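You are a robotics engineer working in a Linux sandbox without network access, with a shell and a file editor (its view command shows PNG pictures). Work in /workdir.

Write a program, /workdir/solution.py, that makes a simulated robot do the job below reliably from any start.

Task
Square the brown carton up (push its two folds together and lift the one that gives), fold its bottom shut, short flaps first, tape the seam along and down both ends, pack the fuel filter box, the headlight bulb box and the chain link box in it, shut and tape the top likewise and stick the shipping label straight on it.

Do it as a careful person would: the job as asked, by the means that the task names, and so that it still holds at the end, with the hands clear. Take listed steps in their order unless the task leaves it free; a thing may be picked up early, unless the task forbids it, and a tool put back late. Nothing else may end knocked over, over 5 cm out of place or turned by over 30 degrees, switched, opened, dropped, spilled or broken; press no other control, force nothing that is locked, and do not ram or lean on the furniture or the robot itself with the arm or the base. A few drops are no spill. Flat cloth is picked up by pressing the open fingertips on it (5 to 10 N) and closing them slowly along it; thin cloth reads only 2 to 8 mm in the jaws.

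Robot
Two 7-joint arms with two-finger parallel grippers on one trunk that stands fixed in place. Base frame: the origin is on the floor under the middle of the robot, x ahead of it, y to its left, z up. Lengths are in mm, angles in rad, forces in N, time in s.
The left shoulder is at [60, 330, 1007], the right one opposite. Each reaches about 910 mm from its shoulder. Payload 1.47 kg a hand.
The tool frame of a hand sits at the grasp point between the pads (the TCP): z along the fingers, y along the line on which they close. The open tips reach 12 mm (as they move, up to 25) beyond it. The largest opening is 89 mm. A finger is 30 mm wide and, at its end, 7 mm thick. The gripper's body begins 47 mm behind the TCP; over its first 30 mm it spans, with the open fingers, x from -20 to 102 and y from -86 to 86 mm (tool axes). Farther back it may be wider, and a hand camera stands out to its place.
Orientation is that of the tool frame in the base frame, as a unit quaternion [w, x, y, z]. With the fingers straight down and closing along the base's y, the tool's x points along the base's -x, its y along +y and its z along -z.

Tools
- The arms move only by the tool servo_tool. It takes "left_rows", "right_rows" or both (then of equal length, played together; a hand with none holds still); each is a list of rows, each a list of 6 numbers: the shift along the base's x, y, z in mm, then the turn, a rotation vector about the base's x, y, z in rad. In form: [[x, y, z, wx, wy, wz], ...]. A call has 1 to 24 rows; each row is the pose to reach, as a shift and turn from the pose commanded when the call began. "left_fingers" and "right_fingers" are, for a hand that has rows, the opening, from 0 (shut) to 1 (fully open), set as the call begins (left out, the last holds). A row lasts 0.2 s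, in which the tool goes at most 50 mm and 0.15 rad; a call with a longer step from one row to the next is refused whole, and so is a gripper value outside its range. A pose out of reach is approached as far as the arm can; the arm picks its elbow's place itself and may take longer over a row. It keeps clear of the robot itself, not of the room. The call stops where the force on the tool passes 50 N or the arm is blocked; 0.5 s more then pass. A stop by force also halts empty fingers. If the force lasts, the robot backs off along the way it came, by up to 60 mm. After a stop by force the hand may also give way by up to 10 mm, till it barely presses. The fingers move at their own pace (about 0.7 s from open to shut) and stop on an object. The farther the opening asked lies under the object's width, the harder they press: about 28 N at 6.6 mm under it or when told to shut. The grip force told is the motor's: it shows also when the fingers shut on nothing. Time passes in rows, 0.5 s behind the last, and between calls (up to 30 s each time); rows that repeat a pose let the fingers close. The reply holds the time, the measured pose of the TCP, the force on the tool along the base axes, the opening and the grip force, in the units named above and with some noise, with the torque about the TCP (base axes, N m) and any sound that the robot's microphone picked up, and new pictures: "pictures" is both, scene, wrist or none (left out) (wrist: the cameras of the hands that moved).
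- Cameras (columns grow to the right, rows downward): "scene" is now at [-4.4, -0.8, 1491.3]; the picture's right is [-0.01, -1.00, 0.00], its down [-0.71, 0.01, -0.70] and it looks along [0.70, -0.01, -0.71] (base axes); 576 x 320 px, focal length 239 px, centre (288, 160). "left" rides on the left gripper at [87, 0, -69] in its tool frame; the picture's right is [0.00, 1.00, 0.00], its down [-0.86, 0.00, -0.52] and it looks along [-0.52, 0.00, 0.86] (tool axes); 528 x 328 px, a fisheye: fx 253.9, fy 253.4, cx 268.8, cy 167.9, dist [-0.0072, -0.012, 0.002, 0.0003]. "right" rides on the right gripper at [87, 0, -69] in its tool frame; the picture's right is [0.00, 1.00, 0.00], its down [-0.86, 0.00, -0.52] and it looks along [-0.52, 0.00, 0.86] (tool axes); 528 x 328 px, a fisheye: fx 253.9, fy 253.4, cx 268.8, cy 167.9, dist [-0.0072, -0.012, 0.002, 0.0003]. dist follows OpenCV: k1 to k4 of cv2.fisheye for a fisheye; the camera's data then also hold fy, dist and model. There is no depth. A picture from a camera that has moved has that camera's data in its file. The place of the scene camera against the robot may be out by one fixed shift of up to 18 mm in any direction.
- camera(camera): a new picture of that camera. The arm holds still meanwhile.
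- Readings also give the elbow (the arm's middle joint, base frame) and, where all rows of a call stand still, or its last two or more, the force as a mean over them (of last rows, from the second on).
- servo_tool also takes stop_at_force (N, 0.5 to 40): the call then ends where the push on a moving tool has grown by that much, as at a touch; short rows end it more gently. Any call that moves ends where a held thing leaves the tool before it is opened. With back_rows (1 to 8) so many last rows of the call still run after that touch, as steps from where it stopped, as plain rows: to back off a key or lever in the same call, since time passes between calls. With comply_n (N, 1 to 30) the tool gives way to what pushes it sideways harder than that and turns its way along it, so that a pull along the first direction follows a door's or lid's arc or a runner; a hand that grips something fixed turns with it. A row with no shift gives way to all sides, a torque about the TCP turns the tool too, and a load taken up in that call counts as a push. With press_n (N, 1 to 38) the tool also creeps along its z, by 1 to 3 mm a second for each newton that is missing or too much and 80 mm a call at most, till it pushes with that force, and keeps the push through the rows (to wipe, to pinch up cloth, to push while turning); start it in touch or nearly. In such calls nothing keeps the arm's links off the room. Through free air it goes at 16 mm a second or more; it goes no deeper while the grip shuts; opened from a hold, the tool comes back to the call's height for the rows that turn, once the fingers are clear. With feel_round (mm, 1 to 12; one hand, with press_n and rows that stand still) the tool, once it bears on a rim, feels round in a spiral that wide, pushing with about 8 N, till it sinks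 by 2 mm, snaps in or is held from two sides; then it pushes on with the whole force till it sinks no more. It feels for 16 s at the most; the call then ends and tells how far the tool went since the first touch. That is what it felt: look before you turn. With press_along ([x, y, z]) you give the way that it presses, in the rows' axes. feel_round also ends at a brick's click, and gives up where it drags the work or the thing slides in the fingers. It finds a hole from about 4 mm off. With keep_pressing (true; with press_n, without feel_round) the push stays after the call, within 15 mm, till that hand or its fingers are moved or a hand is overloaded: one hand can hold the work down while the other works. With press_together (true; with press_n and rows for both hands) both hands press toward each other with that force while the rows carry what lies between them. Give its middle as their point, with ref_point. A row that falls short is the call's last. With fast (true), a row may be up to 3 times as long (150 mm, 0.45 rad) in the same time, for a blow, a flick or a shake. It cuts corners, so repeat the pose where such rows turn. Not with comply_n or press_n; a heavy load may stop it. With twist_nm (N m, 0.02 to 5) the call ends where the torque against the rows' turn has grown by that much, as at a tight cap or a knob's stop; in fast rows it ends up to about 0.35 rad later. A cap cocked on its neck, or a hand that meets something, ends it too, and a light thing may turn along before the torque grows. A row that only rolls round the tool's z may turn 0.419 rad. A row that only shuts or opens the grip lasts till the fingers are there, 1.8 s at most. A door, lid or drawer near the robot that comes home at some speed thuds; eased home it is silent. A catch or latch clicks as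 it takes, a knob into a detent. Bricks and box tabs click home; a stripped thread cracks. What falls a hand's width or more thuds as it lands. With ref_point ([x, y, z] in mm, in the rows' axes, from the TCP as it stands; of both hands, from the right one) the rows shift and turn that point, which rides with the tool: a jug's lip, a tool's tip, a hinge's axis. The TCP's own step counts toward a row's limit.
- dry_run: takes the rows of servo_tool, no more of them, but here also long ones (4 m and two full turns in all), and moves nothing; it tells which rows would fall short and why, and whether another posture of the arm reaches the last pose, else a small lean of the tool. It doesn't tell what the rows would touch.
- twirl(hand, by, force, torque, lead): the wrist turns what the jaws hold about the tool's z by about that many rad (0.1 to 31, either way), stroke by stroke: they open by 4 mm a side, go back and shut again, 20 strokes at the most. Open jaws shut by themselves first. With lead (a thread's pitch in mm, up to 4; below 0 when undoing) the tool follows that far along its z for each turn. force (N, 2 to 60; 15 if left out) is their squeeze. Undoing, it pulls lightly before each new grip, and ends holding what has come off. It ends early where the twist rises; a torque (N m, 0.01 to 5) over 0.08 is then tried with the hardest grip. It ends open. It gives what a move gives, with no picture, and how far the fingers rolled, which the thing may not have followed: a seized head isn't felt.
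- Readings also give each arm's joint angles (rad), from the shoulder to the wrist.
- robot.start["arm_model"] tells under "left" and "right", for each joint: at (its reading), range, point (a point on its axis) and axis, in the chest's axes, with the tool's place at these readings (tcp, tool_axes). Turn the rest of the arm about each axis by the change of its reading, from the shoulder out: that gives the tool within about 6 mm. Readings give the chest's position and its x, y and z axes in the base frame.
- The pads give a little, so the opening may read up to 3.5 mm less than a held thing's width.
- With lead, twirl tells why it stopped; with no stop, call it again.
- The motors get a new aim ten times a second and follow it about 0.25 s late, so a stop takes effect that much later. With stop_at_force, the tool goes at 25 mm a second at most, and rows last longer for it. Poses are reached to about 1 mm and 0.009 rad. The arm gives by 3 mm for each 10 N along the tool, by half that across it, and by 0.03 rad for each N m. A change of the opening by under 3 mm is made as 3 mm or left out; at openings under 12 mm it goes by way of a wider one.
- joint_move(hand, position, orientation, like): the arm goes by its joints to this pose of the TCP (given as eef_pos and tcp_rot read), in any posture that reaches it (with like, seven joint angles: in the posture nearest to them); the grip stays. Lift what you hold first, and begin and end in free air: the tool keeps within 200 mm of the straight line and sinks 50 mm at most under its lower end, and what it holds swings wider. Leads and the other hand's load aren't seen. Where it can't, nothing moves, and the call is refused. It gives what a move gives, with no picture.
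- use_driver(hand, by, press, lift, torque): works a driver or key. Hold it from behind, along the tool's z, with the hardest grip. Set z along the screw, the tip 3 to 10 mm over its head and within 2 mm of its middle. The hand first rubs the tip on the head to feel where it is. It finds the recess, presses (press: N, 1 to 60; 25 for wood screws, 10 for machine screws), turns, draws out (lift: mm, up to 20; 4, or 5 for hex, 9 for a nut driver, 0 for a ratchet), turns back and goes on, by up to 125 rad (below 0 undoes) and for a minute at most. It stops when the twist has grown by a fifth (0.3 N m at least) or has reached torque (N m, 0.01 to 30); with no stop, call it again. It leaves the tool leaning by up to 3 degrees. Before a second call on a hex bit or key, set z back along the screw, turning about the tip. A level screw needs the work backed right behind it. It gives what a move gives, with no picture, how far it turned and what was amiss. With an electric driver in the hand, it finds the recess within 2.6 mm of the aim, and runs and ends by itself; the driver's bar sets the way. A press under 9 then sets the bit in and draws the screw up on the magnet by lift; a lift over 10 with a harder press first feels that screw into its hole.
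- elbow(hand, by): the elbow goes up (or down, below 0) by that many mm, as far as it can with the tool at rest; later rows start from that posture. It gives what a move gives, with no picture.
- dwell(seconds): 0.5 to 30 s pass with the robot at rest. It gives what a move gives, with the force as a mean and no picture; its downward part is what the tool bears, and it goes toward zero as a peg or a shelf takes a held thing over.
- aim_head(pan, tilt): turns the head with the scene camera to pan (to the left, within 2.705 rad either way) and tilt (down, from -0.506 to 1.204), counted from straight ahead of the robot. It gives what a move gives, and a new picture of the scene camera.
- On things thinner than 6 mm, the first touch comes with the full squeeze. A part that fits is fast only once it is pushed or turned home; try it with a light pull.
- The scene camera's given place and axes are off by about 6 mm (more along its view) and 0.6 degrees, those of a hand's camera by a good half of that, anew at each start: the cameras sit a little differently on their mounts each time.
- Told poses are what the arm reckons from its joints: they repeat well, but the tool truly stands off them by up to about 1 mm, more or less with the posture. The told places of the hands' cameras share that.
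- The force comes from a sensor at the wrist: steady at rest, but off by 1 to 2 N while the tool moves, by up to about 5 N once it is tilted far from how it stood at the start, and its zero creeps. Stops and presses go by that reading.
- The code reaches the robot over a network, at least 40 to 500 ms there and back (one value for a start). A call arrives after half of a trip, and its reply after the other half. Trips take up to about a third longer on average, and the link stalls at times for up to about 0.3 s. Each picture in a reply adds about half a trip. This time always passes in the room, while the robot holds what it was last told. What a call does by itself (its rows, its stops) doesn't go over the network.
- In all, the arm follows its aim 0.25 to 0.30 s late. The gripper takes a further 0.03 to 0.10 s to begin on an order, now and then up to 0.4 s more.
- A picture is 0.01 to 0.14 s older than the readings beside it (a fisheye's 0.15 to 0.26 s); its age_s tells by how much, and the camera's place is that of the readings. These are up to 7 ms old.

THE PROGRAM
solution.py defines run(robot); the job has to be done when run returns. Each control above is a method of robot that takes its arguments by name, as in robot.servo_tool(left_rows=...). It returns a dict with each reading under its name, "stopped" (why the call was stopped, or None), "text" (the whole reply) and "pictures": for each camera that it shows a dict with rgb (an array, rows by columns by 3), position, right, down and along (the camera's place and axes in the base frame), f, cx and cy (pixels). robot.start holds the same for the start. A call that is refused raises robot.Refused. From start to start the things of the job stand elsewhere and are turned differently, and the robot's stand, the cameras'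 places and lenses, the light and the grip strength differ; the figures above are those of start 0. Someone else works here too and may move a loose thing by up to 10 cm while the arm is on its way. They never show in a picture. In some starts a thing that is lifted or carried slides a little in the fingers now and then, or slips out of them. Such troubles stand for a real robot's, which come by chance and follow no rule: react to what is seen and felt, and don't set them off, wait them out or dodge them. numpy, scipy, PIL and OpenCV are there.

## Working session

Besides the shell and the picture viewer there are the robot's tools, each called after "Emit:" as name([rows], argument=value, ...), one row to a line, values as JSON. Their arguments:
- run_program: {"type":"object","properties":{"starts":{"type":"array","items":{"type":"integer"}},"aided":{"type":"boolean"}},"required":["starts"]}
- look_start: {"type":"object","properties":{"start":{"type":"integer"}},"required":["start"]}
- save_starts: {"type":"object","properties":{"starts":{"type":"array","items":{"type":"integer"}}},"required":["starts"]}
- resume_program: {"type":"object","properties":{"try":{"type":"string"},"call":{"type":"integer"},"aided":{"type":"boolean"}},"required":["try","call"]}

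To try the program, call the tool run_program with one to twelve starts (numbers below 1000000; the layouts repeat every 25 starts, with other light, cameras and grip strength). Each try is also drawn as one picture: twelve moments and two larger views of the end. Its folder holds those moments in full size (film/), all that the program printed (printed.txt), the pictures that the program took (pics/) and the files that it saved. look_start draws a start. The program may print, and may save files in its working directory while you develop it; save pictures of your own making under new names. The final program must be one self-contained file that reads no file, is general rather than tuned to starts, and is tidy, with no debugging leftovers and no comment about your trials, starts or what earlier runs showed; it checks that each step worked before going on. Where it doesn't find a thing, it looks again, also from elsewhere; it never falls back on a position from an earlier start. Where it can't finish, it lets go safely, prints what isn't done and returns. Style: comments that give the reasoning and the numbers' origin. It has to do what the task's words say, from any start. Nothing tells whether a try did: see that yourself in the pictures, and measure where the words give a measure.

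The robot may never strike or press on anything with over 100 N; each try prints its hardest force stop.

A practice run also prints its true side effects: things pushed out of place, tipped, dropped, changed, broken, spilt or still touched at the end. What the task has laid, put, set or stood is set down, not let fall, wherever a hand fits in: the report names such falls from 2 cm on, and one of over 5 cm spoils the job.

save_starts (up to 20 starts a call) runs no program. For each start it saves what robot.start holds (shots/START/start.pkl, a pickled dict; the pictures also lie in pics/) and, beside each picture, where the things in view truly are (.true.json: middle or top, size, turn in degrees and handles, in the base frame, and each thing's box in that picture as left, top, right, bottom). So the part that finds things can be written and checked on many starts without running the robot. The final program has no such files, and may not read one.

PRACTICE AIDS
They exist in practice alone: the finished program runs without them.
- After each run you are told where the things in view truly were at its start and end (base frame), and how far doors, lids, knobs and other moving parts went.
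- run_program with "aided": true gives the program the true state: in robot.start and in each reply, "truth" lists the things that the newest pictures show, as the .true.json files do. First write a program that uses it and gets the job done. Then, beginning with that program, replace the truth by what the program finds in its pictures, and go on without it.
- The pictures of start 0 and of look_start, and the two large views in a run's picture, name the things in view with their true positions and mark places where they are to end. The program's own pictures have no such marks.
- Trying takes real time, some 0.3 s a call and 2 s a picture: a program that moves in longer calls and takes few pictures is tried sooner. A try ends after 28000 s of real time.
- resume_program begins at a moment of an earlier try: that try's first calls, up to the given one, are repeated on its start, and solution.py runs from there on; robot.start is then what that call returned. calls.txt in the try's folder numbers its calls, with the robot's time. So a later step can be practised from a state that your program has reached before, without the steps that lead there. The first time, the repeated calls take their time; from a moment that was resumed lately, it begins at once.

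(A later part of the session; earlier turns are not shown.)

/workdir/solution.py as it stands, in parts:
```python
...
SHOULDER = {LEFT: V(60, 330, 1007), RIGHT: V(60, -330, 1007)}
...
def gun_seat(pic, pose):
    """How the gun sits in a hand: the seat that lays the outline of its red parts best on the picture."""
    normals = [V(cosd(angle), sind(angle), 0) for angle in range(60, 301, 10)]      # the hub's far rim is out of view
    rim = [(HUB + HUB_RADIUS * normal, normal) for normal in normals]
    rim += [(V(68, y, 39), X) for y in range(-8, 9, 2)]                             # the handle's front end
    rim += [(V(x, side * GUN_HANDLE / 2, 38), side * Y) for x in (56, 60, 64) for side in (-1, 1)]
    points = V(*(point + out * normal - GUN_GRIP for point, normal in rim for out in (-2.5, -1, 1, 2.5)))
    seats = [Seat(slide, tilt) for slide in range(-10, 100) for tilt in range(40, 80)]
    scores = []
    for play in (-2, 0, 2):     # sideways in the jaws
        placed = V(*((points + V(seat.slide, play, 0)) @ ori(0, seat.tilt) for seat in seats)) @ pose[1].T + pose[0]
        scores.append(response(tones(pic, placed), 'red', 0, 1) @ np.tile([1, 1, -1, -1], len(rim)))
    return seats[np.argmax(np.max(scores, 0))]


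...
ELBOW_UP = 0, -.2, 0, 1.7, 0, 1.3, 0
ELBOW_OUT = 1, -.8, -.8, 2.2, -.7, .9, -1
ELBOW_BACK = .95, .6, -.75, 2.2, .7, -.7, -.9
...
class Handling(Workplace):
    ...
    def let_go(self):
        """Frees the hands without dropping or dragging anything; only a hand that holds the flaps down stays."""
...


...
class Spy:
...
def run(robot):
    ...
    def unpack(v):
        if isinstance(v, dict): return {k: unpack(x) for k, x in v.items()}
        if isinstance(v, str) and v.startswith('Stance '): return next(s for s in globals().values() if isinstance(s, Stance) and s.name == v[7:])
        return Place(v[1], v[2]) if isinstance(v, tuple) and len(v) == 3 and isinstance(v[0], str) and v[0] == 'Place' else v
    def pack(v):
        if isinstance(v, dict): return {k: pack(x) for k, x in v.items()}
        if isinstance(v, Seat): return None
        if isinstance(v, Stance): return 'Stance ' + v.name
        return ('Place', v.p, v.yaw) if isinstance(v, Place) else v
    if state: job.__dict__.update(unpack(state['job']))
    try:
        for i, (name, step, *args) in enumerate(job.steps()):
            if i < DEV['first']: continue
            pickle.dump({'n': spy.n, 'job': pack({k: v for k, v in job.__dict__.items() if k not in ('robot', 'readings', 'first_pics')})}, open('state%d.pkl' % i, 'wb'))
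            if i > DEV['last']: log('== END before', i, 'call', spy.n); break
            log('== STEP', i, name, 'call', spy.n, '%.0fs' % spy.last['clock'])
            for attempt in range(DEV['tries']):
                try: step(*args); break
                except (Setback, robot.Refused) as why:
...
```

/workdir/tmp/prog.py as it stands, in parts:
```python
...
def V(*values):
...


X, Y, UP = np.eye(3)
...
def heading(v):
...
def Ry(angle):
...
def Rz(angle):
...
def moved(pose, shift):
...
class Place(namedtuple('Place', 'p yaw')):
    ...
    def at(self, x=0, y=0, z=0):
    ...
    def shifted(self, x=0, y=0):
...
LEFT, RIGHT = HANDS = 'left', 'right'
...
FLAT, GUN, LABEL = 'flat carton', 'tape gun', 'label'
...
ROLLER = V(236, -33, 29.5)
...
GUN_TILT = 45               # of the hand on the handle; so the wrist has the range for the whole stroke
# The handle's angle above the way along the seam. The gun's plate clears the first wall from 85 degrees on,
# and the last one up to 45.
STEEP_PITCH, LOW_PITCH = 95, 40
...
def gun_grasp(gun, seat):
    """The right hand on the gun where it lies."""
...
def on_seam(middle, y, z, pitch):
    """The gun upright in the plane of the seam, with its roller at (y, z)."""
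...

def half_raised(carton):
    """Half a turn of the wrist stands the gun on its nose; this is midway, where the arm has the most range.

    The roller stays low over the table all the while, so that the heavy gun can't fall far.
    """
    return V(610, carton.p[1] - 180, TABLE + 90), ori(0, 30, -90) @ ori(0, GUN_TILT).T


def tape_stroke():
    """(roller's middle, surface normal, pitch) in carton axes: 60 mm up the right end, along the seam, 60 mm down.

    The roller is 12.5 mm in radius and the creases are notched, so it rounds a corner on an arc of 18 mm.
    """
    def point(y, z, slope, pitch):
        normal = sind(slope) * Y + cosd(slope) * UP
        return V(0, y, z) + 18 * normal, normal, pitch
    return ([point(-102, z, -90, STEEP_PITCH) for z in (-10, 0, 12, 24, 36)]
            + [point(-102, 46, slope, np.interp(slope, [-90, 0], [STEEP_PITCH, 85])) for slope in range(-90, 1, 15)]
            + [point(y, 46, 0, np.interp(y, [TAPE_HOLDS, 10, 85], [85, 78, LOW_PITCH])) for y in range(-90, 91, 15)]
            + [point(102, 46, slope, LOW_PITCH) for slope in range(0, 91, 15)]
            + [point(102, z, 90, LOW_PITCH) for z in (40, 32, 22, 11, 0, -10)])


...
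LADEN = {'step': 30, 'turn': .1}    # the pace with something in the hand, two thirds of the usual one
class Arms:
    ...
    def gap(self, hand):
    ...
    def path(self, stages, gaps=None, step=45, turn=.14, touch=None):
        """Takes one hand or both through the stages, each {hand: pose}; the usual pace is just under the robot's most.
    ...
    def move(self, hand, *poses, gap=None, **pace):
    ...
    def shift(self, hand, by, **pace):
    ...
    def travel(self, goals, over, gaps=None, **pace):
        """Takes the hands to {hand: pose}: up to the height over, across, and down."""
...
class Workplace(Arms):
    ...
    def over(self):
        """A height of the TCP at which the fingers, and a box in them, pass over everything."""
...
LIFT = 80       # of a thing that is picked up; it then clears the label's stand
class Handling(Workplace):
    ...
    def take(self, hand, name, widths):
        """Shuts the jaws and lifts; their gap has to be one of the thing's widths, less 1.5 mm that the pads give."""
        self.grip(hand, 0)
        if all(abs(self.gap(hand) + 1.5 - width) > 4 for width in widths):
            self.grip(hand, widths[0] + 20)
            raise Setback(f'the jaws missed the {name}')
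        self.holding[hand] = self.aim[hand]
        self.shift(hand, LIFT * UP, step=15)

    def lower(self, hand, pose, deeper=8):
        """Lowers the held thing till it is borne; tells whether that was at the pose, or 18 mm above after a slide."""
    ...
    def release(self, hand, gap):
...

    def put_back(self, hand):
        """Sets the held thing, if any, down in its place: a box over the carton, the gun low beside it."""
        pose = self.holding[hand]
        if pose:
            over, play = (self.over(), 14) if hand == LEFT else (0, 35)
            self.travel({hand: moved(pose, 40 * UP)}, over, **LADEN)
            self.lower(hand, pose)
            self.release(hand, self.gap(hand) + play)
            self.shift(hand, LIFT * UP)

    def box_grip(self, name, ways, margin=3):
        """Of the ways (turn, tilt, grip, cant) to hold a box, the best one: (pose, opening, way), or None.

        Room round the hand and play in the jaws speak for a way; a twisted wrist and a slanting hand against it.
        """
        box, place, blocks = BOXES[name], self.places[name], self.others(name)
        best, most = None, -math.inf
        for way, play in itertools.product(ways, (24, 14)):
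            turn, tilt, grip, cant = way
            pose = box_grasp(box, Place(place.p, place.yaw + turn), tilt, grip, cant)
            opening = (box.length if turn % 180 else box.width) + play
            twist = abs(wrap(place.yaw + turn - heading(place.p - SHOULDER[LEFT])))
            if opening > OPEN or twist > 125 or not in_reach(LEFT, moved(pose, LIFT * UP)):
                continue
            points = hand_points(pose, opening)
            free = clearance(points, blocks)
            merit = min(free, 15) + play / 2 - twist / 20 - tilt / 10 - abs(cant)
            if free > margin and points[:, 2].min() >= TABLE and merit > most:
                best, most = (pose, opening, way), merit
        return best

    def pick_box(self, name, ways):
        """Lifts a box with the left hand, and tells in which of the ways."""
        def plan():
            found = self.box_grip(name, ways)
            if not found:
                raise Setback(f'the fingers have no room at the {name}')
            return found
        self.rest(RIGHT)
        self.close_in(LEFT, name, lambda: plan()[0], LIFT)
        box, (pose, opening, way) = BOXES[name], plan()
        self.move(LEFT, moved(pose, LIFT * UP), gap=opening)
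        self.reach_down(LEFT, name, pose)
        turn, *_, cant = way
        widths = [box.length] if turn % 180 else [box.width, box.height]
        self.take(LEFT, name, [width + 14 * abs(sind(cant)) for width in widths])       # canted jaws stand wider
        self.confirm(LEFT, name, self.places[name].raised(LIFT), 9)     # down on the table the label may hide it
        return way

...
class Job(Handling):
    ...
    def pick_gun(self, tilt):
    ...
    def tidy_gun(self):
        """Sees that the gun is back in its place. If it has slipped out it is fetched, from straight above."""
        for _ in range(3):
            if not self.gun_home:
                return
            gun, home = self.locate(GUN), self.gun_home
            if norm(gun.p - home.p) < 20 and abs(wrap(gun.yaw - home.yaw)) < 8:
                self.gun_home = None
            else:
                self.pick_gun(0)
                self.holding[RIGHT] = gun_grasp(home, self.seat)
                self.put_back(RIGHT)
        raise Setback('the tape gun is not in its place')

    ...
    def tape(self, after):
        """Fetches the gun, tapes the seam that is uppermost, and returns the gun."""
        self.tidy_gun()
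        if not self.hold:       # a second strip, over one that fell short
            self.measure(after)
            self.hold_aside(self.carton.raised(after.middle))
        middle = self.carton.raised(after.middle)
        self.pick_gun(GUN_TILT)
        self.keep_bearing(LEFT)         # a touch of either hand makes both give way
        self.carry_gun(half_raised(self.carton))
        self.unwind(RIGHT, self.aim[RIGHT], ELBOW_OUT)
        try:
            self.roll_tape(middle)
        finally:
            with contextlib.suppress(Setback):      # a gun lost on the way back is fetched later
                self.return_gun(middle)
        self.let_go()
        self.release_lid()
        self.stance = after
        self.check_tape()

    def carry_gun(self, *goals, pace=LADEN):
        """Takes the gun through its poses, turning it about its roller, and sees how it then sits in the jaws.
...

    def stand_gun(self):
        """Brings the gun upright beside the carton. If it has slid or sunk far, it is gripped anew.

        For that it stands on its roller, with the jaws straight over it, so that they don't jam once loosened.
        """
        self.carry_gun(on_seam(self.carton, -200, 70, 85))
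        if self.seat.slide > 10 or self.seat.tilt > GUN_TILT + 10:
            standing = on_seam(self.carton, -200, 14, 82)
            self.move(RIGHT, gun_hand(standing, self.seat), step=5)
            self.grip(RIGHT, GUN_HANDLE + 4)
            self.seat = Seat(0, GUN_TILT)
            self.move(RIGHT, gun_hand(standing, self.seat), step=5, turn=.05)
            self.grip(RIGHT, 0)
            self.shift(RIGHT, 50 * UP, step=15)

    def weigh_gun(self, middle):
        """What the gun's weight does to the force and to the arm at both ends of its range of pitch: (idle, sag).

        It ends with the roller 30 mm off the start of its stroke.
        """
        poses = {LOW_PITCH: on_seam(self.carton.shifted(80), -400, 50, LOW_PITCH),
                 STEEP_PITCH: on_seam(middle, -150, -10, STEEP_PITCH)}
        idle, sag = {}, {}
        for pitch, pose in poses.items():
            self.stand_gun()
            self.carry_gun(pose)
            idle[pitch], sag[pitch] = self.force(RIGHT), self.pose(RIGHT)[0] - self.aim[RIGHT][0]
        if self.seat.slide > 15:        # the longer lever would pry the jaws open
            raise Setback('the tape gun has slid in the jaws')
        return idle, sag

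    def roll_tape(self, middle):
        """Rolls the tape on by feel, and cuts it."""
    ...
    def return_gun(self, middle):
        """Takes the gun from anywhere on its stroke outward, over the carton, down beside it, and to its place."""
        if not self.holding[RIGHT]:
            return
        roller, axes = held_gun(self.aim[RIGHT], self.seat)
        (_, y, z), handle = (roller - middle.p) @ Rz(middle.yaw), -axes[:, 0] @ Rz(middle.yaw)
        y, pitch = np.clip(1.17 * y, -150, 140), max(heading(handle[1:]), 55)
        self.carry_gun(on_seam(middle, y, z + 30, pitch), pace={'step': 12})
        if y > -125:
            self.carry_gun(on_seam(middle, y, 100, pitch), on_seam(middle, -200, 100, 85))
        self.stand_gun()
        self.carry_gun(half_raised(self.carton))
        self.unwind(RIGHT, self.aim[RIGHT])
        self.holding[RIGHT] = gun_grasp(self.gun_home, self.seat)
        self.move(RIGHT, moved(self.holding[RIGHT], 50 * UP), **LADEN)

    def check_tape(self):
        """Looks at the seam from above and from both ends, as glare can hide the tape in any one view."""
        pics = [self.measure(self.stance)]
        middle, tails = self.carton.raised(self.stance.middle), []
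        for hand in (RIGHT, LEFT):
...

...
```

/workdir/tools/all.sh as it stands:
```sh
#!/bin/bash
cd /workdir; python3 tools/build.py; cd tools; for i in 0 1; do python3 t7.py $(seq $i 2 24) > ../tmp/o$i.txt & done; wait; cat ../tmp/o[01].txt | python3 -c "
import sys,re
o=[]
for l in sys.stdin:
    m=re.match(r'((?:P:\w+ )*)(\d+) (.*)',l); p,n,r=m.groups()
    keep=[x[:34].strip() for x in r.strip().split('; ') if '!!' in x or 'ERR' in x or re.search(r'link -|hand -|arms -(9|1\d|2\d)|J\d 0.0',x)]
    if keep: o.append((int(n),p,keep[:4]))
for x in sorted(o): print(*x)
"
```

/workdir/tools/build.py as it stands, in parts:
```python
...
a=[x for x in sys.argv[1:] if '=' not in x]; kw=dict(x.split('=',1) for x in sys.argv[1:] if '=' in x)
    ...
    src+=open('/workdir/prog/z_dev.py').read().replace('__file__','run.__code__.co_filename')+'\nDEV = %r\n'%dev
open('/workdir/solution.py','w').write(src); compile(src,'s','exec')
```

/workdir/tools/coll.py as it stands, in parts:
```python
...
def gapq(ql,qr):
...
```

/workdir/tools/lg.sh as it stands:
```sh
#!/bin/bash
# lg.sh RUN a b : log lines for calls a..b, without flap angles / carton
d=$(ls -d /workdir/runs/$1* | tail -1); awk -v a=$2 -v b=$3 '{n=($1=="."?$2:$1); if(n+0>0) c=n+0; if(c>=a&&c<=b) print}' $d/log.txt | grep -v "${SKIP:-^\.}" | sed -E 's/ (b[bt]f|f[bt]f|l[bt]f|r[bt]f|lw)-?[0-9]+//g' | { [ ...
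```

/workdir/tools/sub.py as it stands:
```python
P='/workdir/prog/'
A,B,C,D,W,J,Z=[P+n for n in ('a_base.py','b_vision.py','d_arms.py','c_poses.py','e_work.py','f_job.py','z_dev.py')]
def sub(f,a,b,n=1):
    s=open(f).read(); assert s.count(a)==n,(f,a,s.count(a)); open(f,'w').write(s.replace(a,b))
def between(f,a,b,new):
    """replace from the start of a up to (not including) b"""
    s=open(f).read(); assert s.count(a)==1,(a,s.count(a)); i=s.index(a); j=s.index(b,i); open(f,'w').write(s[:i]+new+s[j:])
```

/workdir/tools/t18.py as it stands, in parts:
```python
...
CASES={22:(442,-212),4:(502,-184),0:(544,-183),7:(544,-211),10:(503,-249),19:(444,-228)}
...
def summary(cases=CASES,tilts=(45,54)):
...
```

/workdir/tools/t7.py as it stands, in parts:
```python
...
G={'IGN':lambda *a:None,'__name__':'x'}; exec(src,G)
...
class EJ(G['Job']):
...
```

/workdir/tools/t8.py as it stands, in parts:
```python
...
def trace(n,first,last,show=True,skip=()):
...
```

```bash
cd /workdir/tools; ./lg.sh 060 160 185; grep -c . ../runs/060*/log.txt; grep "seat\|tape$\|SETB\|Error" ../runs/060*/log.txt; python3 gunrel.py 060; python3 gunrel.py 059_start119
```

```text
 160 carry_gun:1459   l[F -1,1,14] R[496,-442,1129|F 1.5,1.1,-5.3|g22]  
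# seat Seat(slide=54, tilt=53) 0.4s
 163 stand_gun:1470   l[F -1,-0,14] R[496,-428,1071|F 1.2,1.0,-4.9|g22]  
 164 stand_gun:1471 grip  l[F -1,-0,14] R[496,-429,1071|F 1.1,0.9,-1.0|g28]   
 165 stand_gun:1473   l[F -1,-0,14] R[496,-437,1018|F 1.0,1.2,-0.7|g28]   
 166 stand_gun:1474 grip  l[F -1,-0,13] R[497,-437,1019|F 0.8,1.0,-0.6|g22]   
 167 stand_gun:1475   l[F -1,-0,14] R[496,-437,1068|F 1.7,0.8,-1.1|g22]   
 168 carry_gun:1459   l[F -1,-0,14] R[574,-501,1005|F 2.0,1.4,-0.7|g22]  
# seat Seat(slide=63, tilt=41) 0.7s
 171 carry_gun:1459   l[F -1,-0,14] R[496,-442,1136|F 1.5,1.0,-5.4|g22]   
# seat Seat(slide=63, tilt=40) 0.3s
 174 stand_gun:1470   l[F -1,-0,14] R[496,-428,1080|F 1.7,0.8,-5.2|g22]  
 175 stand_gun:1471 grip  l[F -1,-0,14] R[496,-428,1081|F 1.5,1.3,-0.9|g27]  
 176 stand_gun:1473   l[F -1,0,14] R[495,-436,1017|F 1.5,0.8,-0.7|g27]   
 177 stand_gun:1474 grip  l[F -1,-0,14] R[496,-436,1018|F 1.6,0.9,-0.8|g0]   
Traceback (most recent call last):
  File "solution.py", line 1761, in run
    if DEV.get('after'): exec(DEV['after'], globals(), {'job': job, 'spy': spy})
                         ~~~~^^^^^^^^^^^^^^^^^^^^^^^^^^^^^^^^^^^^^^^^^^^^^^^^^^^
  File "<string>", line 1, in <module>
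  File "solution.py", line 1495, in roll_tape
    idle, sag = self.weigh_gun(middle)
                ~~~~~~~~~~~~~~^^^^^^^^
  File "solution.py", line 1486, in weigh_gun
    self.stand_gun()
    ~~~~~~~~~~~~~~^^
  File "solution.py", line 1474, in stand_gun
    self.grip(RIGHT, 0)
    ~~~~~~~~~^^^^^^^^^^
  File "solution.py", line 853, in grip
    self.move(hand, self.aim[hand], gap=min(gap, OPEN))
    ~~~~~~~~~^^^^^^^^^^^^^^^^^^^^^^^^^^^^^^^^^^^^^^^^^^
  File "solution.py", line 847, in move
    return self.path([{hand: pose} for pose in poses], None if gap is None else {hand: gap}, **pace)
           ~~~~~~~~~^^^^^^^^^^^^^^^^^^^^^^^^^^^^^^^^^^^^^^^^^^^^^^^^^^^^^^^^^^^^^^^^^^^^^^^^^^^^^^^^
  File "solution.py", line 831, in path
    reply = self.call('servo_tool', **arguments)
  File "solution.py", line 775, in call
    raise Setback(f'the {hand} hand has lost its load')
<run_path>.Setback: the right hand has lost its load

 178 dev:0   l[F -1,-0,14]   
48
# seat Seat(slide=54, tilt=53) 0.4s
# seat Seat(slide=63, tilt=41) 0.7s
# seat Seat(slide=63, tilt=40) 0.3s
  File "solution.py", line 1495, in roll_tape
start108
   160 carry_gun 28N handle [51. -0. 15.] centre [145.  16.  17.] tilt 80 gap 22.0 tq [-0.01, 0.04, -0.11]
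   166 grip 27N handle [58. -0. 22.] centre [126.  17.  86.] tilt 47 gap 22.0 tq [0.01, 0.28, -0.12]
   171 carry_gun 28N handle [59.  0. 21.] centre [132.  17.  80.] tilt 55 gap 22.0 tq [0.0, -0.23, -0.14]
start119
   177 grip 23N handle [ 1.  0. 28.] centre [95. 17. 28.] tilt 0 gap 22.0 tq [-0.15, -0.04, -0.16]
   178 take 23N handle [ 5.  1. 26.] centre [94. 17. -4.] tilt 19 gap 22.0 tq [-0.2, 0.42, -0.1]
   207 roll_to 23N handle [ 5. -2. 26.] centre [92. 23. -3.] tilt 90 gap 24.8 tq [-1.32, 0.25, -0.07]
   209 roll_to 23N handle [ 7. -5. 25.] centre [91. 31. -3.] tilt 91 gap 30.4 tq [-1.52, 0.28, -0.06]
   210 roll_to 23N handle [ 6.  0. 26.] centre [94. 16. -6.] tilt 90 gap 22.0 tq [-0.01, -0.03, -0.03]
   242 roll_to 24N handle [ 5. -3. 27.] centre [91. 21. -5.] tilt 92 gap 24.5 tq [-1.27, 0.1, 0.0]
   246 roll_to 23N handle [ 5. -5. 28.] centre [88. 27. -4.] tilt 94 gap 28.5 tq [-1.36, 0.03, 0.01]
   254 roll_tape 22N handle [ 4. -7. 28.] centre [86. 31. -3.] tilt 96 gap 31.9 tq [-1.72, 0.01, -0.01]
   257 carry_gun 22N handle [ 5. -1. 25.] centre [93. 15. -8.] tilt 90 gap 22.0 tq [0.33, 0.07, 0.02]
   321 grip 22N handle [ 2.  1. 29.] centre [95. 18. 29.] tilt 0 gap 22.0 tq [0.09, -0.07, -0.08]
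   323 carry_gun 23N handle [ 4. -0. 34.] centre [96. 18. 22.] tilt 58 gap 22.0 tq [-0.28, 0.06, -0.06]
   395 carry_gun 23N handle [ 9. -0. 34.] centre [102.  16.  22.] tilt 91 gap 22.0 tq [0.07, 0.12, -0.06]
   434 grip 22N handle [15. -0.  6.] centre [81. 18. 73.] tilt 0 gap 22.0 tq [0.0, -0.02, 0.0]
   608 grip 23N handle [ 2. -0. 30.] centre [95. 17. 29.] tilt 0 gap 22.0 tq [-0.17, 0.27, -0.15]
   609 take 23N handle [ 3.  0. 35.] centre [97. 18. 24.] tilt 7 gap 22.0 tq [-0.16, 0.47, -0.06]
```

```bash
cd /workdir/tools; cat > /tmp/e.py <<'EOF'
import sys; sys.path.insert(0,'/workdir/tools')
from sub import *
between(D,"def half_raised(carton):","def tape_stroke():",'''def nose_down(gun):
    """The pose in which the gun is carried, over a place where it could lie.

    So its weight twists it a third less than when level, and if it slips out it lands on its usual side.
    """
    return gun.at(*ROLLER + 15 * UP), Rz(gun.yaw) @ Ry(40)


def turned_round(carton):
    """The carried gun beside the carton, swung as far as the wrist turns; from there it is stood upright."""
    return carton.at(0, -200, 45), Rz(120) @ Ry(40)


''')
between(J,"    def stand_gun(self):","    def weigh_gun","")
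between(J,"        poses = {LOW_PITCH","            idle[pitch], sag[pitch] =",'''        upright = on_seam(self.carton, -200, 35, 85)
        poses = {LOW_PITCH: on_seam(self.carton.shifted(80), -400, 35, LOW_PITCH),
                 STEEP_PITCH: on_seam(middle, -150, -10, STEEP_PITCH)}
        idle, sag = {}, {}
        for pitch, pose in poses.items():
            self.carry_gun(upright, pose)
''')
sub(J,"""        if self.seat.slide > 15:        # the longer lever would pry the jaws open
            raise""","""            if self.seat.slide > 15:        # the longer lever would pry the jaws open
                raise""")
between(J,"        self.stand_gun()\n","    def check_tape",'''        self.carry_gun(on_seam(self.carton, -200, 70, 85))
        self.carry_gun(on_seam(self.carton, -200, 35, 85), turned_round(self.carton), nose_down(self.gun_home))
        self.holding[RIGHT] = gun_grasp(self.gun_home, self.seat)

''')
sub(J,"self.carry_gun(half_raised(self.carton))","self.carry_gun(nose_down(self.places[GUN]), moved(turned_round(self.carton), 50 * UP))")
sub(W,"""        self.holding[hand] = self.aim[hand]
        self.shift(hand, LIFT * UP, step=15)
""","""        self.holding[hand] = self.aim[hand]
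""")
sub(W,"Shuts the jaws and lifts; their","Shuts the jaws; their")
sub(W,"""       # canted jaws stand wider
""","""       # canted jaws stand wider
        self.shift(LEFT, LIFT * UP, step=15)
""")
between(W,"    def put_back(self, hand):","    def box_grip",'''    def put_back(self, hand):
        """Sets the held thing, if any, down in its place: a box over the carton, the gun low beside it."""
        pose = self.holding[hand]
        if pose:
            if hand == LEFT:
                self.travel({hand: moved(pose, 40 * UP)}, self.over(), **LADEN)
            self.move(hand, moved(pose, 15 * UP), **LADEN)
            self.lower(hand, pose)
            self.release(hand, self.gap(hand) + (14 if hand == LEFT else 35))
            self.shift(hand, LIFT * UP)

''')
sub(J,"""                self.pick_gun(0)
""","""                self.pick_gun(0)
                self.shift(RIGHT, 30 * UP, step=10)
""")
EOF
python3 /tmp/e.py; cd ..; python3 tools/build.py; cd tools; python3 lint.py; cat > t20.py <<'EOF'
from t18 import *
from coll import gapq
from multiprocessing import Pool
def f(a):
    yaw,lean=a[:2]
    G['turned_round']=lambda c:(c.at(0,-200,45),Rz(yaw)@Ry(lean))
    G['ELBOW_OUT']=a[2] if len(a)>2 else (1, -.8, -.8, 2.2, -.7, .9, -1)
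    j6=[]; j7=[]; o=[]
    def cg(s,*a,**k):
        k0=len(s.robot.trace); G['Job'].carry_gun(s,*a,**k); q=np.min([t[0][RIGHT] for t in s.robot.trace[k0:]],0); j6.append(q[5]); j7.append(q[6])
    def rt(s,m):
        k=len(s.robot.trace); G['Job'].roll_tape(s,m); o.append(min(gapq(q[LEFT],q[RIGHT])[3] for q,_ in s.robot.trace[k::3]))
    EJ.carry_gun=cg; EJ.roll_tape=rt
    W,lo,hi=summary((22,7,4),(45,54)); W.pop('arms',0); return a,W,hi[[3,4]],'J6',V(*j6).reshape(12,-1).min(0),'J7',V(*j7).reshape(12,-1).min(0),min(o)
if __name__=='__main__':
    with Pool(2) as p:
        for r in p.imap(f,[eval(a) for a in sys.argv[1:]]): print(*r)
EOF
python3 t20.py 120,40 100,40 "120,40,(1,-.9,-.8,2.2,-.8,.9,-2)" "100,40,(1,-.9,-.8,2.2,-.8,.9,-1.6)" "120,40,(.8,-.8,-.8,2.2,-.7,1.2,-2)" "120,30"
```

```text
unused ['run', '_']
undefined ['why'] []
long [] 1659 lines
(120, 40) {'rJ7': (0.25, 'carry_gun:1466', 7, 0, 54)} [2.76 2.  ] J6 [0.25 0.33 0.45 1.11 0.86 0.64 0.53] J7 [-2.64 -2.64 -2.67 -2.38 -2.81 -2.79 -2.66] 134
(100, 40) {'rJ7': (0.25, 'carry_gun:1466', 7, 0, 54)} [2.76 2.  ] J6 [0.25 0.35 0.5  1.11 0.88 0.66 0.56] J7 [-2.33 -2.63 -2.68 -2.38 -2.81 -2.79 -2.66] 133
(120, 40, (1, -0.9, -0.8, 2.2, -0.8, 0.9, -2)) {'rJ7': (0.12, 'carry_gun:1466', 7, 0, 54)} [2.8  2.34] J6 [0.25 0.31 0.3  1.15 0.7  0.45 0.33] J7 [-2.64 -2.77 -2.83 -2.34 -2.94 -2.92 -2.89] 159
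(100, 40, (1, -0.9, -0.8, 2.2, -0.8, 0.9, -1.6)) {'rJ7': (0.15, 'carry_gun:1466', 7, 0, 54)} [2.77 2.  ] J6 [0.25 0.35 0.35 1.14 0.75 0.5  0.38] J7 [-2.33 -2.72 -2.79 -2.35 -2.91 -2.89 -2.76] 148
(120, 40, (0.8, -0.8, -0.8, 2.2, -0.7, 1.2, -2)) {'rJ7': (0.05, 'carry_gun:1466', 22, 0, 54)} [2.8  2.33] J6 [0.25 0.36 0.36 1.14 0.75 0.51 0.39] J7 [-2.64 -2.79 -2.84 -2.36 -2.95 -2.94 -3.  ] 151
(120, 30) {'rJ7': (0.25, 'carry_gun:1466', 7, 0, 54)} [2.76 2.  ] J6 [0.25 0.32 0.46 1.11 0.87 0.65 0.55] J7 [-2.75 -2.64 -2.68 -2.38 -2.81 -2.79 -2.67] 134
```

```bash
cd /workdir/tools; cat > /tmp/e.py <<'EOF'
import sys; sys.path.insert(0,'/workdir/tools')
from sub import *
sub(D,"Rz(120) @ Ry(40)","Rz(110) @ Ry(NOSE_DIP)")
between(D,"def nose_down(gun):","def turned_round",'''def nose_down(gun):
    """The carried gun over a place where it could lie."""
    return gun.at(*ROLLER + 15 * UP), Rz(gun.yaw) @ Ry(NOSE_DIP)


''')
sub(D,"# The handle's angle above the way","""# The gun is carried aslant, with its nose just over the table. So its weight twists it in the jaws by a quarter less
# than when level, and if it slips out it doesn't fall far, and lands on its usual side.
NOSE_DIP = 40
# The handle's angle above the way""")
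sub(J,"        upright = on_seam(self.carton, -200, 35, 85)\n","")
sub(J,"self.carry_gun(upright, pose)","self.carry_gun(on_seam(self.carton, -200, 50, 85), pose)")
sub(J,"-400, 35, LOW_PITCH","-400, 40, LOW_PITCH")
between(J,"        y, pitch = np.clip(1.17","        self.holding[RIGHT] = gun_grasp(self.gun_home",'''        if y > -140:
            y, pitch = min(1.17 * y, 140), max(heading(handle[1:]), 55)
            self.carry_gun(on_seam(middle, y, z + 30, pitch), pace={'step': 12})
            if y > -125:
                self.carry_gun(on_seam(middle, y, 100, pitch), on_seam(middle, -200, 100, 85))
        self.carry_gun(on_seam(self.carton, -200, 70, 85))
        self.carry_gun(turned_round(self.carton), nose_down(self.gun_home))
''')
EOF
python3 /tmp/e.py; cd ..; python3 tools/build.py; cd tools; python3 lint.py; python3 t20.py 110,40 "110,40,(.8,-.8,-.8,2.2,-.7,1.2,-2)"; ./all.sh; cd ..;  python3 tools/build.py 4 3 059_start108 "after=spy.n=159; job.aim[RIGHT]=job.pose(RIGHT); job.holding[RIGHT]=job.pose(RIGHT); job.seat=Seat(56,54); job.gun_home=job.places[GUN]; m=job.carton.raised(RIM); job.return_gun(m); job.let_go(); job.tape(BOTTOM_TAPED); job.tidy_gun()"
```

```text
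unused ['run', '_']
undefined ['why'] []
long [] 1659 lines
(110, 40) {'rJ7': (0.25, 'carry_gun:1466', 7, 0, 54)} [2.76 2.  ] J6 [0.25 0.37 0.54 1.11 0.89 0.68 0.71] J7 [-2.5  -2.64 -2.68 -2.38 -2.81 -2.79 -2.61] 134
(110, 40, (0.8, -0.8, -0.8, 2.2, -0.7, 1.2, -2)) {'rJ7': (0.05, 'roll_to:1496', 4, 1, 54), 'rJ3': (0.05, 'roll_to:1496', 4, 1, 54), 'ERR': (-204.03, 'roll_to:1496', 4, 0, 54), 'rJ1': (0.05, 'carry_gun:1466', 4, 1, 54), 'rJ2': (0.25, 'lower:1063', 4, 0, 54)} [2.8  2.26] J6 [ 0.25 -0.37 -0.25  0.88  0.56  0.37  0.41] J7 [-2.5  -3.   -3.   -2.48 -3.   -3.   -3.  ] 18
8 P:fuel  ['10:close_in:30 lhand -0.28']
resume try 059_start108 call 139
```

Emit:
resume_program(try="059_start108", call=159, aided=true)

```text
start 108: the program ran to its end; ended at 360 s after 6 calls; force stops 0; side effects: lot carton back bottom is still touched; lot carton front bottom is still touched; picture: runs/061_start108/film.png
truly, at the start (base frame, mm): brown carton middle [521.0, -246.0, 802.0], turned -80.0 degrees; fuel filter box middle [423.0, -24.0, 822.0], turned 92.0 degrees; brown carton inside top [480.0, -254.0, 878.0], turned -80.0 degrees; headlight bulb box middle [546.0, 152.0, 820.0], turned 146.0 degrees; chain link box middle [512.0, 27.0, 814.0], turned 145.0 degrees; shipping label middle [617.0, -7.0, 875.0], turned -83.0 degrees; brown carton left bottom flap middle [435.0, -231.0, 808.0], turned to 0.0 degrees (shut 90.0, open 0.0); brown carton front bottom flap middle [436.0, -262.0, 802.0], turned to 0.0 degrees (shut 90.0, open 0.0); brown carton left wall middle [516.0, -217.0, 808.0], turned to 2.0 degrees (shut 90.0, open 0.0); brown carton back bottom flap middle [463.0, -409.0, 811.0], turned to 0.0 degrees (shut 90.0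, open 0.0); brown carton back wall middle [548.0, -394.0, 811.0], turned to 178.0 degrees (shut 90.0, open 0.0); brown carton left top flap middle [597.0, -202.0, 808.0], turned to 0.0 degrees (shut 90.0, open 0.0); brown carton front top flap middle [606.0, -231.0, 802.0], turned to 0.0 degrees (shut 90.0, open 0.0); label stand middle [635.0, -4.0, 837.0], turned -83.0 degrees; brown carton back top flap middle [633.0, -378.0, 811.0], turned to 0.0 degrees (shut 90.0, open 0.0)
truly, at the end (base frame, mm): brown carton middle [428.0, -228.0, 924.0], turned -91.0 degrees; fuel filter box middle [423.0, -24.0, 822.0], turned 92.0 degrees; brown carton inside top [505.0, -229.0, 966.0], turned -91.0 degrees; brown carton left bottom flap middle [506.0, -161.0, 969.0], turned to 89.3 degrees (shut 90.0, open 0.0); brown carton front bottom flap middle [466.0, -228.0, 976.0], turned to 84.5 degrees (shut 90.0, open 0.0); brown carton left wall middle [507.0, -123.0, 924.0], turned to 89.8 degrees (shut 90.0, open 0.0); brown carton back bottom flap middle [544.0, -230.0, 976.0], turned to 83.8 degrees (shut 90.0, open 0.0); brown carton back wall middle [582.0, -231.0, 924.0], turned to 90.2 degrees (shut 90.0, open 0.0); brown carton right bottom flap middle [504.0, -298.0, 969.0], turned to 89.3 degrees (shut 90.0, open 0.0); red tape gun middle [566.0, -621.0, 829.0], turned 115.0 degrees; brown carton front top flap middle [428.0, -228.0, 838.0], turned to -0.7 degrees (shut 90.0, open 0.0); brown carton right wall middle [503.0, -336.0, 924.0], turned to 89.8 degrees (shut 90.0, open 0.0); brown carton back top flap middle [580.0, -231.0, 838.0], turned to 3.0 degrees (shut 90.0, open 0.0); brown carton right top flap middle [503.0, -336.0, 842.0], turned to -0.0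 degrees (shut 90.0, open 0.0); carton leaflet middle [906.0, -613.0, 924.0], turned -91.0 degrees
truly, parts that move: brown carton left bottom flap turns from 90 (shut) to 0 (open) degrees: 0 at the start, 0 to 90 on the way, 89.3 at the end; brown carton front bottom flap turns from 90 (shut) to 0 (open) degrees: 0 at the start, 0 to 90.3 on the way, 84.5 at the end; brown carton left wall turns from 90 (shut) to 0 (open) degrees: 2 at the start, 2 to 89.8 on the way, 89.8 at the end; brown carton back bottom flap turns from 90 (shut) to 0 (open) degrees: 0 at the start, 0 to 90.3 on the way, 83.8 at the end; brown carton back wall turns from 90 (shut) to 0 (open) degrees: 178 at the start, 90.2 to 178 on the way, 90.2 at the end; brown carton left top flap turns from 90 (shut) to 0 (open) degrees: 0 at the start, 0 to 0 on the way, 0 at the end; brown carton front top flap turns from 90 (shut) to 0 (open) degrees: 0 at the start, -0.8 to 0 on the way, -0.7 at the end; brown carton back top flap turns from 90 (shut) to 0 (open) degrees: 0 at the start, 0 to 3 on the way, 3 at the end
EXC ^^^^^^^^^^^^^^^^^^^^^^^^^^^^^^^^^^^^^^^^^^^^^^^^^^^^^^^^^^^^^
  File "solution.py", line 836, in path
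    reply = self.call('servo_tool', **arguments)
  File "solution.py", line 780, in call
    raise Setback(f'the {hand} hand has lost its load')
<run_path>.Setback: the right hand has lost its load
```

```bash
cd /workdir/tools; ./lg.sh 061 160 400 | grep -v "roll_to\|hold_as\|bear" | sed 's/l\[F[^]]*\]//'; python3 gunrel.py 061
```

```text
 160 carry_gun:1466    R[496,-442,1130|F 1.2,1.4,-5.2|g22]  
# seat Seat(slide=65, tilt=56) 0.3s
 163 carry_gun:1466    R[536,-634,1020|F 0.1,0.0,-0.4|g0]  !STOP stopped in row 17 (right hand): the held thing left th
Traceback (most recent call last):
  File "solution.py", line 1751, in run
    if DEV.get('after'): exec(DEV['after'], globals(), {'job': job, 'spy': spy})
                         ~~~~^^^^^^^^^^^^^^^^^^^^^^^^^^^^^^^^^^^^^^^^^^^^^^^^^^^
  File "<string>", line 1, in <module>
  File "solution.py", line 1530, in return_gun
    self.carry_gun(turned_round(self.carton), nose_down(self.gun_home))
    ~~~~~~~~~~~~~~^^^^^^^^^^^^^^^^^^^^^^^^^^^^^^^^^^^^^^^^^^^^^^^^^^^^^
  File "solution.py", line 1466, in carry_gun
    self.move(RIGHT, *(gun_hand(pose, self.seat) for pose in way), **pace)
    ~~~~~~~~~^^^^^^^^^^^^^^^^^^^^^^^^^^^^^^^^^^^^^^^^^^^^^^^^^^^^^^^^^^^^^
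  File "solution.py", line 852, in move
    return self.path([{hand: pose} for pose in poses], None if gap is None else {hand: gap}, **pace)
           ~~~~~~~~~^^^^^^^^^^^^^^^^^^^^^^^^^^^^^^^^^^^^^^^^^^^^^^^^^^^^^^^^^^^^^^^^^^^^^^^^^^^^^^^^
  File "solution.py", line 836, in path
    reply = self.call('servo_tool', **arguments)
  File "solution.py", line 780, in call
    raise Setback(f'the {hand} hand has lost its load')
<run_path>.Setback: the right hand has lost its load

 164 dev:0      
start108
   160 carry_gun 28N handle [56. -0. 15.] centre [150.  17.  14.] tilt 82 gap 22.0 tq [0.02, 0.05, -0.12]
```

```bash
cd /workdir/tools; python3 - <<'EOF'
from t18 import *
for n in (4,7,22):
  for t in (45,54,65):
    c=G['Place'](V(*CASES[n],800),0); p,R=G['gun_hand'](moved(G['turned_round'](c),50*UP),G['Seat'](0,45)); sw=math.radians(heading(p-SHOULDER[RIGHT]))
    if t==45:
      for E in (G['ELBOW_OUT'],(.8,-.8,-.8,2.2,-.7,1.2,-2)):
        q=K[RIGHT].ik(p,R,[sw+E[0],*E[1:]],pull=0)[0]; print(n,p,q,K[RIGHT].fk(q)[2][3])
print(summary((4,7,22),(65,)))
EOF
cd ..; python3 tools/build.py 4 5 059_start108 tries=4; python3 - <<'EOF'
s=open('/workdir/solution.py').read()
s=s.replace("    if state: job.__dict__.update(unpack(state['job']))\n","    if state: job.__dict__.update(unpack(state['job'])); spy.n=163; job.aim={h:job.pose(h) for h in HANDS}; job.gun_home=job.places[GUN]\n")
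open('/workdir/solution.py','w').write(s)
EOF
head -3 runs/061*/calls.txt;  tail -7 runs/061*/calls.txt
```

```text
4 [ 522.88 -537.86 1026.88] [ 1.55 -0.58 -1.66  1.65 -0.5   1.49 -1.98] [ 109.13 -494.91 1249.91]
4 [ 522.88 -537.86 1026.88] [ 0.63  0.41 -1.3   1.66  0.44  1.46 -2.66] [ 193.76 -295.76 1270.72]
7 [ 564.88 -564.86 1026.88] [ 1.83 -0.66 -1.88  1.4  -0.54  1.56 -2.01] [ 156.78 -502.41 1229.54]
7 [ 564.88 -564.86 1026.88] [ 1.89 -0.57 -2.02  1.41 -0.43  1.52 -2.08] [ 159.44 -483.31 1242.  ]
22 [ 462.88 -565.86 1026.88] [ 1.23 -0.63 -1.42  1.81 -0.55  1.5  -2.01] [  52.62 -503.92 1248.48]
22 [ 462.88 -565.86 1026.88] [ 1.18 -0.12 -1.68  1.84 -0.06  1.36 -2.4 ] [  93.12 -386.87 1297.31]
({'rJ7': (0.05, 'carry_gun:1466', 7, 1, 65), 'ERR': (-217.27, 'roll_to:1496', 7, 0, 65), 'rJ3': (0.05, 'roll_to:1496', 7, 1, 65), 'rJ1': (0.05, 'roll_to:1496', 7, 1, 65), 'rJ2': (0.05, 'put_back:1076', 7, 0, 65)}, array([-0.55, -1.97, -3.  ,  0.69, -1.6 , -0.71, -3.  ]), array([ 3.  ,  0.92,  0.38,  2.74,  2.  ,  2.28, -0.04]))
resume try 059_start108 call 139
1 3.7 s joint_move
2 5.1 s dwell
3 8.8 s joint_move
159 345.7 s camera
160 348.6 s servo_tool
161 350.1 s dwell
162 350.5 s camera
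163 355.7 s servo_tool
164 356.2 s camera
165 359.7 s aim_head
```

```bash
cd /workdir/tools; cat > /tmp/e.py <<'EOF'
import sys; sys.path.insert(0,'/workdir/tools')
from sub import *
sub(C,"ELBOW_OUT = 1, -.8, -.8, 2.2, -.7, .9, -1","ELBOW_OUT = 2, -.6, -1.65, 1.6, -.55, 1.5, -2")
sub(J,"            if self.seat.slide > 15:        # the longer lever would pry the jaws open\n","            if self.seat.slide > 15 or self.seat.tilt > 58:     # else the jaws get pried open, or the wrist runs out\n")
sub(J,"moved(turned_round(self.carton), 50 * UP)","moved(turned_round(self.carton), 30 * UP)")
sub(B,"range(40, 80)","range(35, 75)")
EOF
python3 /tmp/e.py; cd ..; python3 tools/build.py; cd tools; python3 lint.py; python3 t20.py "110,40,(2,-.6,-1.65,1.6,-.55,1.5,-2)" "110,40,(2,-.5,-1.65,1.6,-.45,1.5,-2.1)" "110,40,(2,-.7,-1.65,1.6,-.65,1.5,-1.95)" "110,40,(2,-.4,-1.65,1.6,-.35,1.5,-2.15)"; cd ..; python3 tools/build.py 4 5 059_start108 tries=4; python3 - <<'EOF'
s=open('/workdir/solution.py').read()
s=s.replace("    if state: job.__dict__.update(unpack(state['job']))\n","    if state: job.__dict__.update(unpack(state['job'])); spy.n=163; job.aim={h:job.pose(h) for h in HANDS}; job.gun_home=job.places[GUN]; job.let_go()\n")
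open('/workdir/solution.py','w').write(s)
EOF
```

```text
unused ['run', '_']
undefined ['why'] []
long [] 1659 lines
(110, 40, (2, -0.6, -1.65, 1.6, -0.55, 1.5, -2)) {'rJ7': (0.05, 'carry_gun:1466', 7, 1, 54), 'ERR': (-171.72, 'roll_to:1496', 7, 1, 54), 'rJ3': (0.05, 'roll_to:1496', 7, 1, 54), 'rJ1': (0.05, 'carry_gun:1466', 7, 1, 54), 'rJ2': (0.14, 'lower:1063', 7, 1, 54)} [2.77 2.  ] J6 [0.25 0.56 0.26 1.11 0.88 0.67 0.7 ] J7 [-2.5  -2.67 -3.   -2.3  -2.8  -2.79 -2.64] 133
(110, 40, (2, -0.5, -1.65, 1.6, -0.45, 1.5, -2.1)) {'rJ7': (0.21, 'carry_gun:1466', 22, 0, 54)} [2.78 2.  ] J6 [0.25 0.4  0.44 1.12 0.84 0.62 0.66] J7 [-2.5  -2.7  -2.73 -2.38 -2.85 -2.83 -2.69] 138
(110, 40, (2, -0.7, -1.65, 1.6, -0.65, 1.5, -1.95)) {'rJ7': (0.28, 'carry_gun:1466', 7, 0, 54)} [2.76 2.  ] J6 [0.25 0.75 0.63 1.09 0.96 0.76 0.8 ] J7 [-2.5  -2.64 -2.65 -2.4  -2.78 -2.76 -2.6 ] 125
(110, 40, (2, -0.4, -1.65, 1.6, -0.35, 1.5, -2.15)) {'rJ7': (0.15, 'carry_gun:1466', 7, 0, 54)} [2.79 2.  ] J6 [0.25 0.37 0.37 1.14 0.74 0.49 0.54] J7 [-2.5  -2.74 -2.79 -2.35 -2.91 -2.89 -2.74] 150
resume try 059_start108 call 139
```

Emit:
resume_program(try="061_start108", call=163, aided=true)

```text
start 108: the program ran to its end; ended at 674 s after 168 calls; force stops 0; side effects: none; picture: runs/062_start108/film.png
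truly, at the start (base frame, mm): brown carton middle [521.0, -246.0, 802.0], turned -80.0 degrees; fuel filter box middle [423.0, -24.0, 822.0], turned 92.0 degrees; brown carton inside top [480.0, -254.0, 878.0], turned -80.0 degrees; headlight bulb box middle [546.0, 152.0, 820.0], turned 146.0 degrees; chain link box middle [512.0, 27.0, 814.0], turned 145.0 degrees; shipping label middle [617.0, -7.0, 875.0], turned -83.0 degrees; brown carton left bottom flap middle [435.0, -231.0, 808.0], turned to 0.0 degrees (shut 90.0, open 0.0); brown carton front bottom flap middle [436.0, -262.0, 802.0], turned to 0.0 degrees (shut 90.0, open 0.0); brown carton left wall middle [516.0, -217.0, 808.0], turned to 2.0 degrees (shut 90.0, open 0.0); brown carton back bottom flap middle [463.0, -409.0, 811.0], turned to 0.0 degrees (shut 90.0, open 0.0); brown carton back wall middle [548.0, -394.0, 811.0], turned to 178.0 degrees (shut 90.0, open 0.0); brown carton left top flap middle [597.0, -202.0, 808.0], turned to 0.0 degrees (shut 90.0, open 0.0); brown carton front top flap middle [606.0, -231.0, 802.0], turned to 0.0 degrees (shut 90.0, open 0.0); label stand middle [635.0, -4.0, 837.0], turned -83.0 degrees; brown carton back top flap middle [633.0, -378.0, 811.0], turned to 0.0 degrees (shut 90.0, open 0.0)
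truly, at the end (base frame, mm): brown carton middle [429.0, -233.0, 924.0], turned -92.0 degrees; fuel filter box middle [423.0, -24.0, 822.0], turned 92.0 degrees; brown carton inside top [506.0, -235.0, 966.0], turned -92.0 degrees; headlight bulb box middle [546.0, 152.0, 820.0], turned 146.0 degrees; chain link box middle [512.0, 27.0, 814.0], turned 145.0 degrees; shipping label middle [617.0, -7.0, 875.0], turned -83.0 degrees; brown carton left wall middle [510.0, -129.0, 924.0], turned to 89.6 degrees (shut 90.0, open 0.0); brown carton left bottom flap middle [508.0, -167.0, 968.0], turned to 89.7 degrees (shut 90.0, open 0.0); red tape gun middle [565.0, -595.0, 829.0], turned 16.0 degrees; label stand middle [635.0, -4.0, 837.0], turned -83.0 degrees; brown carton left top flap middle [510.0, -129.0, 842.0], turned to 0.0 degrees (shut 90.0, open 0.0); brown carton front bottom flap middle [468.0, -234.0, 972.0], turned to 90.0 degrees (shut 90.0, open 0.0); brown carton right wall middle [503.0, -342.0, 924.0], turned to 89.6 degrees (shut 90.0, open 0.0); brown carton back bottom flap middle [545.0, -237.0, 972.0], turned to 89.5 degrees (shut 90.0, open 0.0); brown carton right bottom flap middle [504.0, -304.0, 968.0], turned to 89.7 degrees (shut 90.0, open 0.0); brown carton back wall middle [583.0, -238.0, 924.0], turned to 90.4 degrees (shut 90.0, open 0.0)
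truly, parts that move: brown carton left bottom flap turns from 90 (shut) to 0 (open) degrees: 0 at the start, 0 to 90 on the way, 89.7 at the end; brown carton front bottom flap turns from 90 (shut) to 0 (open) degrees: 0 at the start, 0 to 90.3 on the way, 90 at the end; brown carton left wall turns from 90 (shut) to 0 (open) degrees: 2 at the start, 2 to 89.9 on the way, 89.6 at the end; brown carton back bottom flap turns from 90 (shut) to 0 (open) degrees: 0 at the start, 0 to 90.3 on the way, 89.5 at the end; brown carton back wall turns from 90 (shut) to 0 (open) degrees: 178 at the start, 90.2 to 178 on the way, 90.4 at the end; brown carton left top flap turns from 90 (shut) to 0 (open) degrees: 0 at the start, 0 to 0 on the way, 0 at the end; brown carton front top flap turns from 90 (shut) to 0 (open) degrees: 0 at the start, -1.1 to 1.1 on the way, 0.3 at the end; brown carton back top flap turns from 90 (shut) to 0 (open) degrees: 0 at the start, 0 to 4 on the way, 1.3 at the end
```

```bash
cd /workdir/tools; ./lg.sh 062 160 400 | grep -v "roll_to\|hold_as\|bear" | sed 's/l\[F[^]]*\]//'; python3 gunrel.py 062
```

```text
 164 let_go:1149 trav   R[483,-645,1130|F 0.3,0.1,-0.5|g0]  !STOP stopped in row 6 (right hand): the held thing left th
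== STEP 4 tape the bottom call 167 367s
 # match tape gun 0.85 538.1,-792.0 74.2 moved 56.5,-154.7
 # match tape gun 0.89 540.3,-798.7 75.2 moved 2.2,-6.7
 177 pick_gun:1399    R[549,-765,895|F 0.1,0.1,-0.3|g60]   
 178 reach_down:1042    R[550,-765,835|F 0.1,0.3,-0.2|g60]   
 # match tape gun 0.84 541.7,-796.0 75.2 moved 1.5,2.7
 181 take:1053 grip   R[550,-765,835|F 0.1,0.1,0.4|g22]   
 182 tidy_gun:1415    R[549,-765,864|F 0.5,0.8,-4.2|g22]   
 183 put_back:1076    R[515,-629,848|F 0.3,-0.2,-4.3|g22]   
 185 lower:1062    R[515,-628,843|F 0.4,0.2,-4.3|g22]   
 186 lower:1063    R[515,-628,836|F 0.5,0.4,-4.4|g22]  touch
 187 release:1068 grip   R[516,-628,836|F 0.2,0.5,-0.4|g56]   
 188 put_back:1079   R[515,-628,916|F 0.2,0.7,-0.7|g56]   
 # match tape gun 0.57 506.9,-672.7 34.8 moved -33.3,126.0
 # match tape gun 0.94 480.9,-637.6 15.9 moved -0.8,-2.6
 # match tape gun 0.90 481.1,-638.3 15.9 moved 0.2,-0.7
 204 pick_gun:1399    R[515,-628,893|F 1.6,1.1,-1.3|g60]   
 205 reach_down:1042    R[514,-628,833|F 1.1,1.1,-1.1|g60]   
 # match tape gun 0.86 481.3,-639.0 15.9 moved 0.2,-0.7
 208 take:1053 grip   R[515,-628,834|F 1.0,1.3,-1.2|g22]   
 214 carry_gun:1466    R[513,-617,1001|F -0.1,-0.1,-4.4|g22]  
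 215 carry_gun:1466    R[521,-585,1008|F 0.1,0.2,-4.3|g22]  
# seat Seat(slide=1, tilt=45) 0.5s
 220 carry_gun:1466    R[575,-499,995|F 2.1,2.2,-4.7|g22]  
# seat Seat(slide=3, tilt=45) 0.3s
 223 carry_gun:1466    R[496,-431,1115|F 1.7,1.0,-5.1|g22]  
# seat Seat(slide=4, tilt=45) 0.3s
 289 roll_tape:1514    R[503,2,1072|F 2.8,8.6,-2.7|g22]  
 290 roll_tape:1514    R[501,-13,1086|F 3.0,13.6,0.8|g22]  
 291 roll_tape:1514    R[501,-25,1095|F 2.8,14.8,2.7|g22]  
 292 carry_gun:1466    R[504,-16,1119|F 1.7,1.4,-5.2|g22]   
# seat Seat(slide=4, tilt=46) 0.3s
 295 carry_gun:1466    R[496,-445,1234|F 1.6,2.0,-5.0|g22] heard snap 
# seat Seat(slide=4, tilt=46) 0.4s
 298 carry_gun:1466    R[495,-446,1079|F 1.2,0.9,-5.0|g22]   
# seat Seat(slide=4, tilt=46) 0.5s
 301 carry_gun:1466    R[509,-635,982|F 0.3,0.5,-4.6|g22]   
 302 carry_gun:1466    R[559,-615,981|F 0.3,0.7,-4.6|g22]   
# seat Seat(slide=3, tilt=47) 0.4s
 305 put_back:1076    R[511,-628,850|F 1.2,1.2,-5.2|g22]   
 307 lower:1062    R[511,-628,845|F 1.2,1.0,-5.1|g22]   
 308 lower:1063   R[512,-629,833|F 1.5,1.3,-4.2|g22]   touch
 309 release:1068 grip  R[512,-629,833|F 1.5,1.2,-1.0|g57]   
 310 put_back:1079   R[512,-628,914|F 1.4,1.1,-1.4|g57]   
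 314 release_lid:1436   L[400,-178,1041|F 0.0,-0.3,-0.4|g0] !short 12 q 2.3,0.2,-1.3,2.0,0.4,0.5,-0.3  
 # match with its top taped z176 0.65 506.0,-235.3 -2.0 moved 2.2,-3.8
 # match tape gun 0.94 478.5,-637.5 15.6 moved -2.6,0.8
== END before 6 call 329
 330 dev:0     
start108
   181 grip 28N handle [16.  1.  5.] centre [81. 17. 71.] tilt 0 gap 22.0 tq [-0.19, 0.05, 0.06]
   208 grip 28N handle [ 2.  0. 28.] centre [95. 18. 28.] tilt 0 gap 22.0 tq [-0.01, -0.22, -0.01]
```

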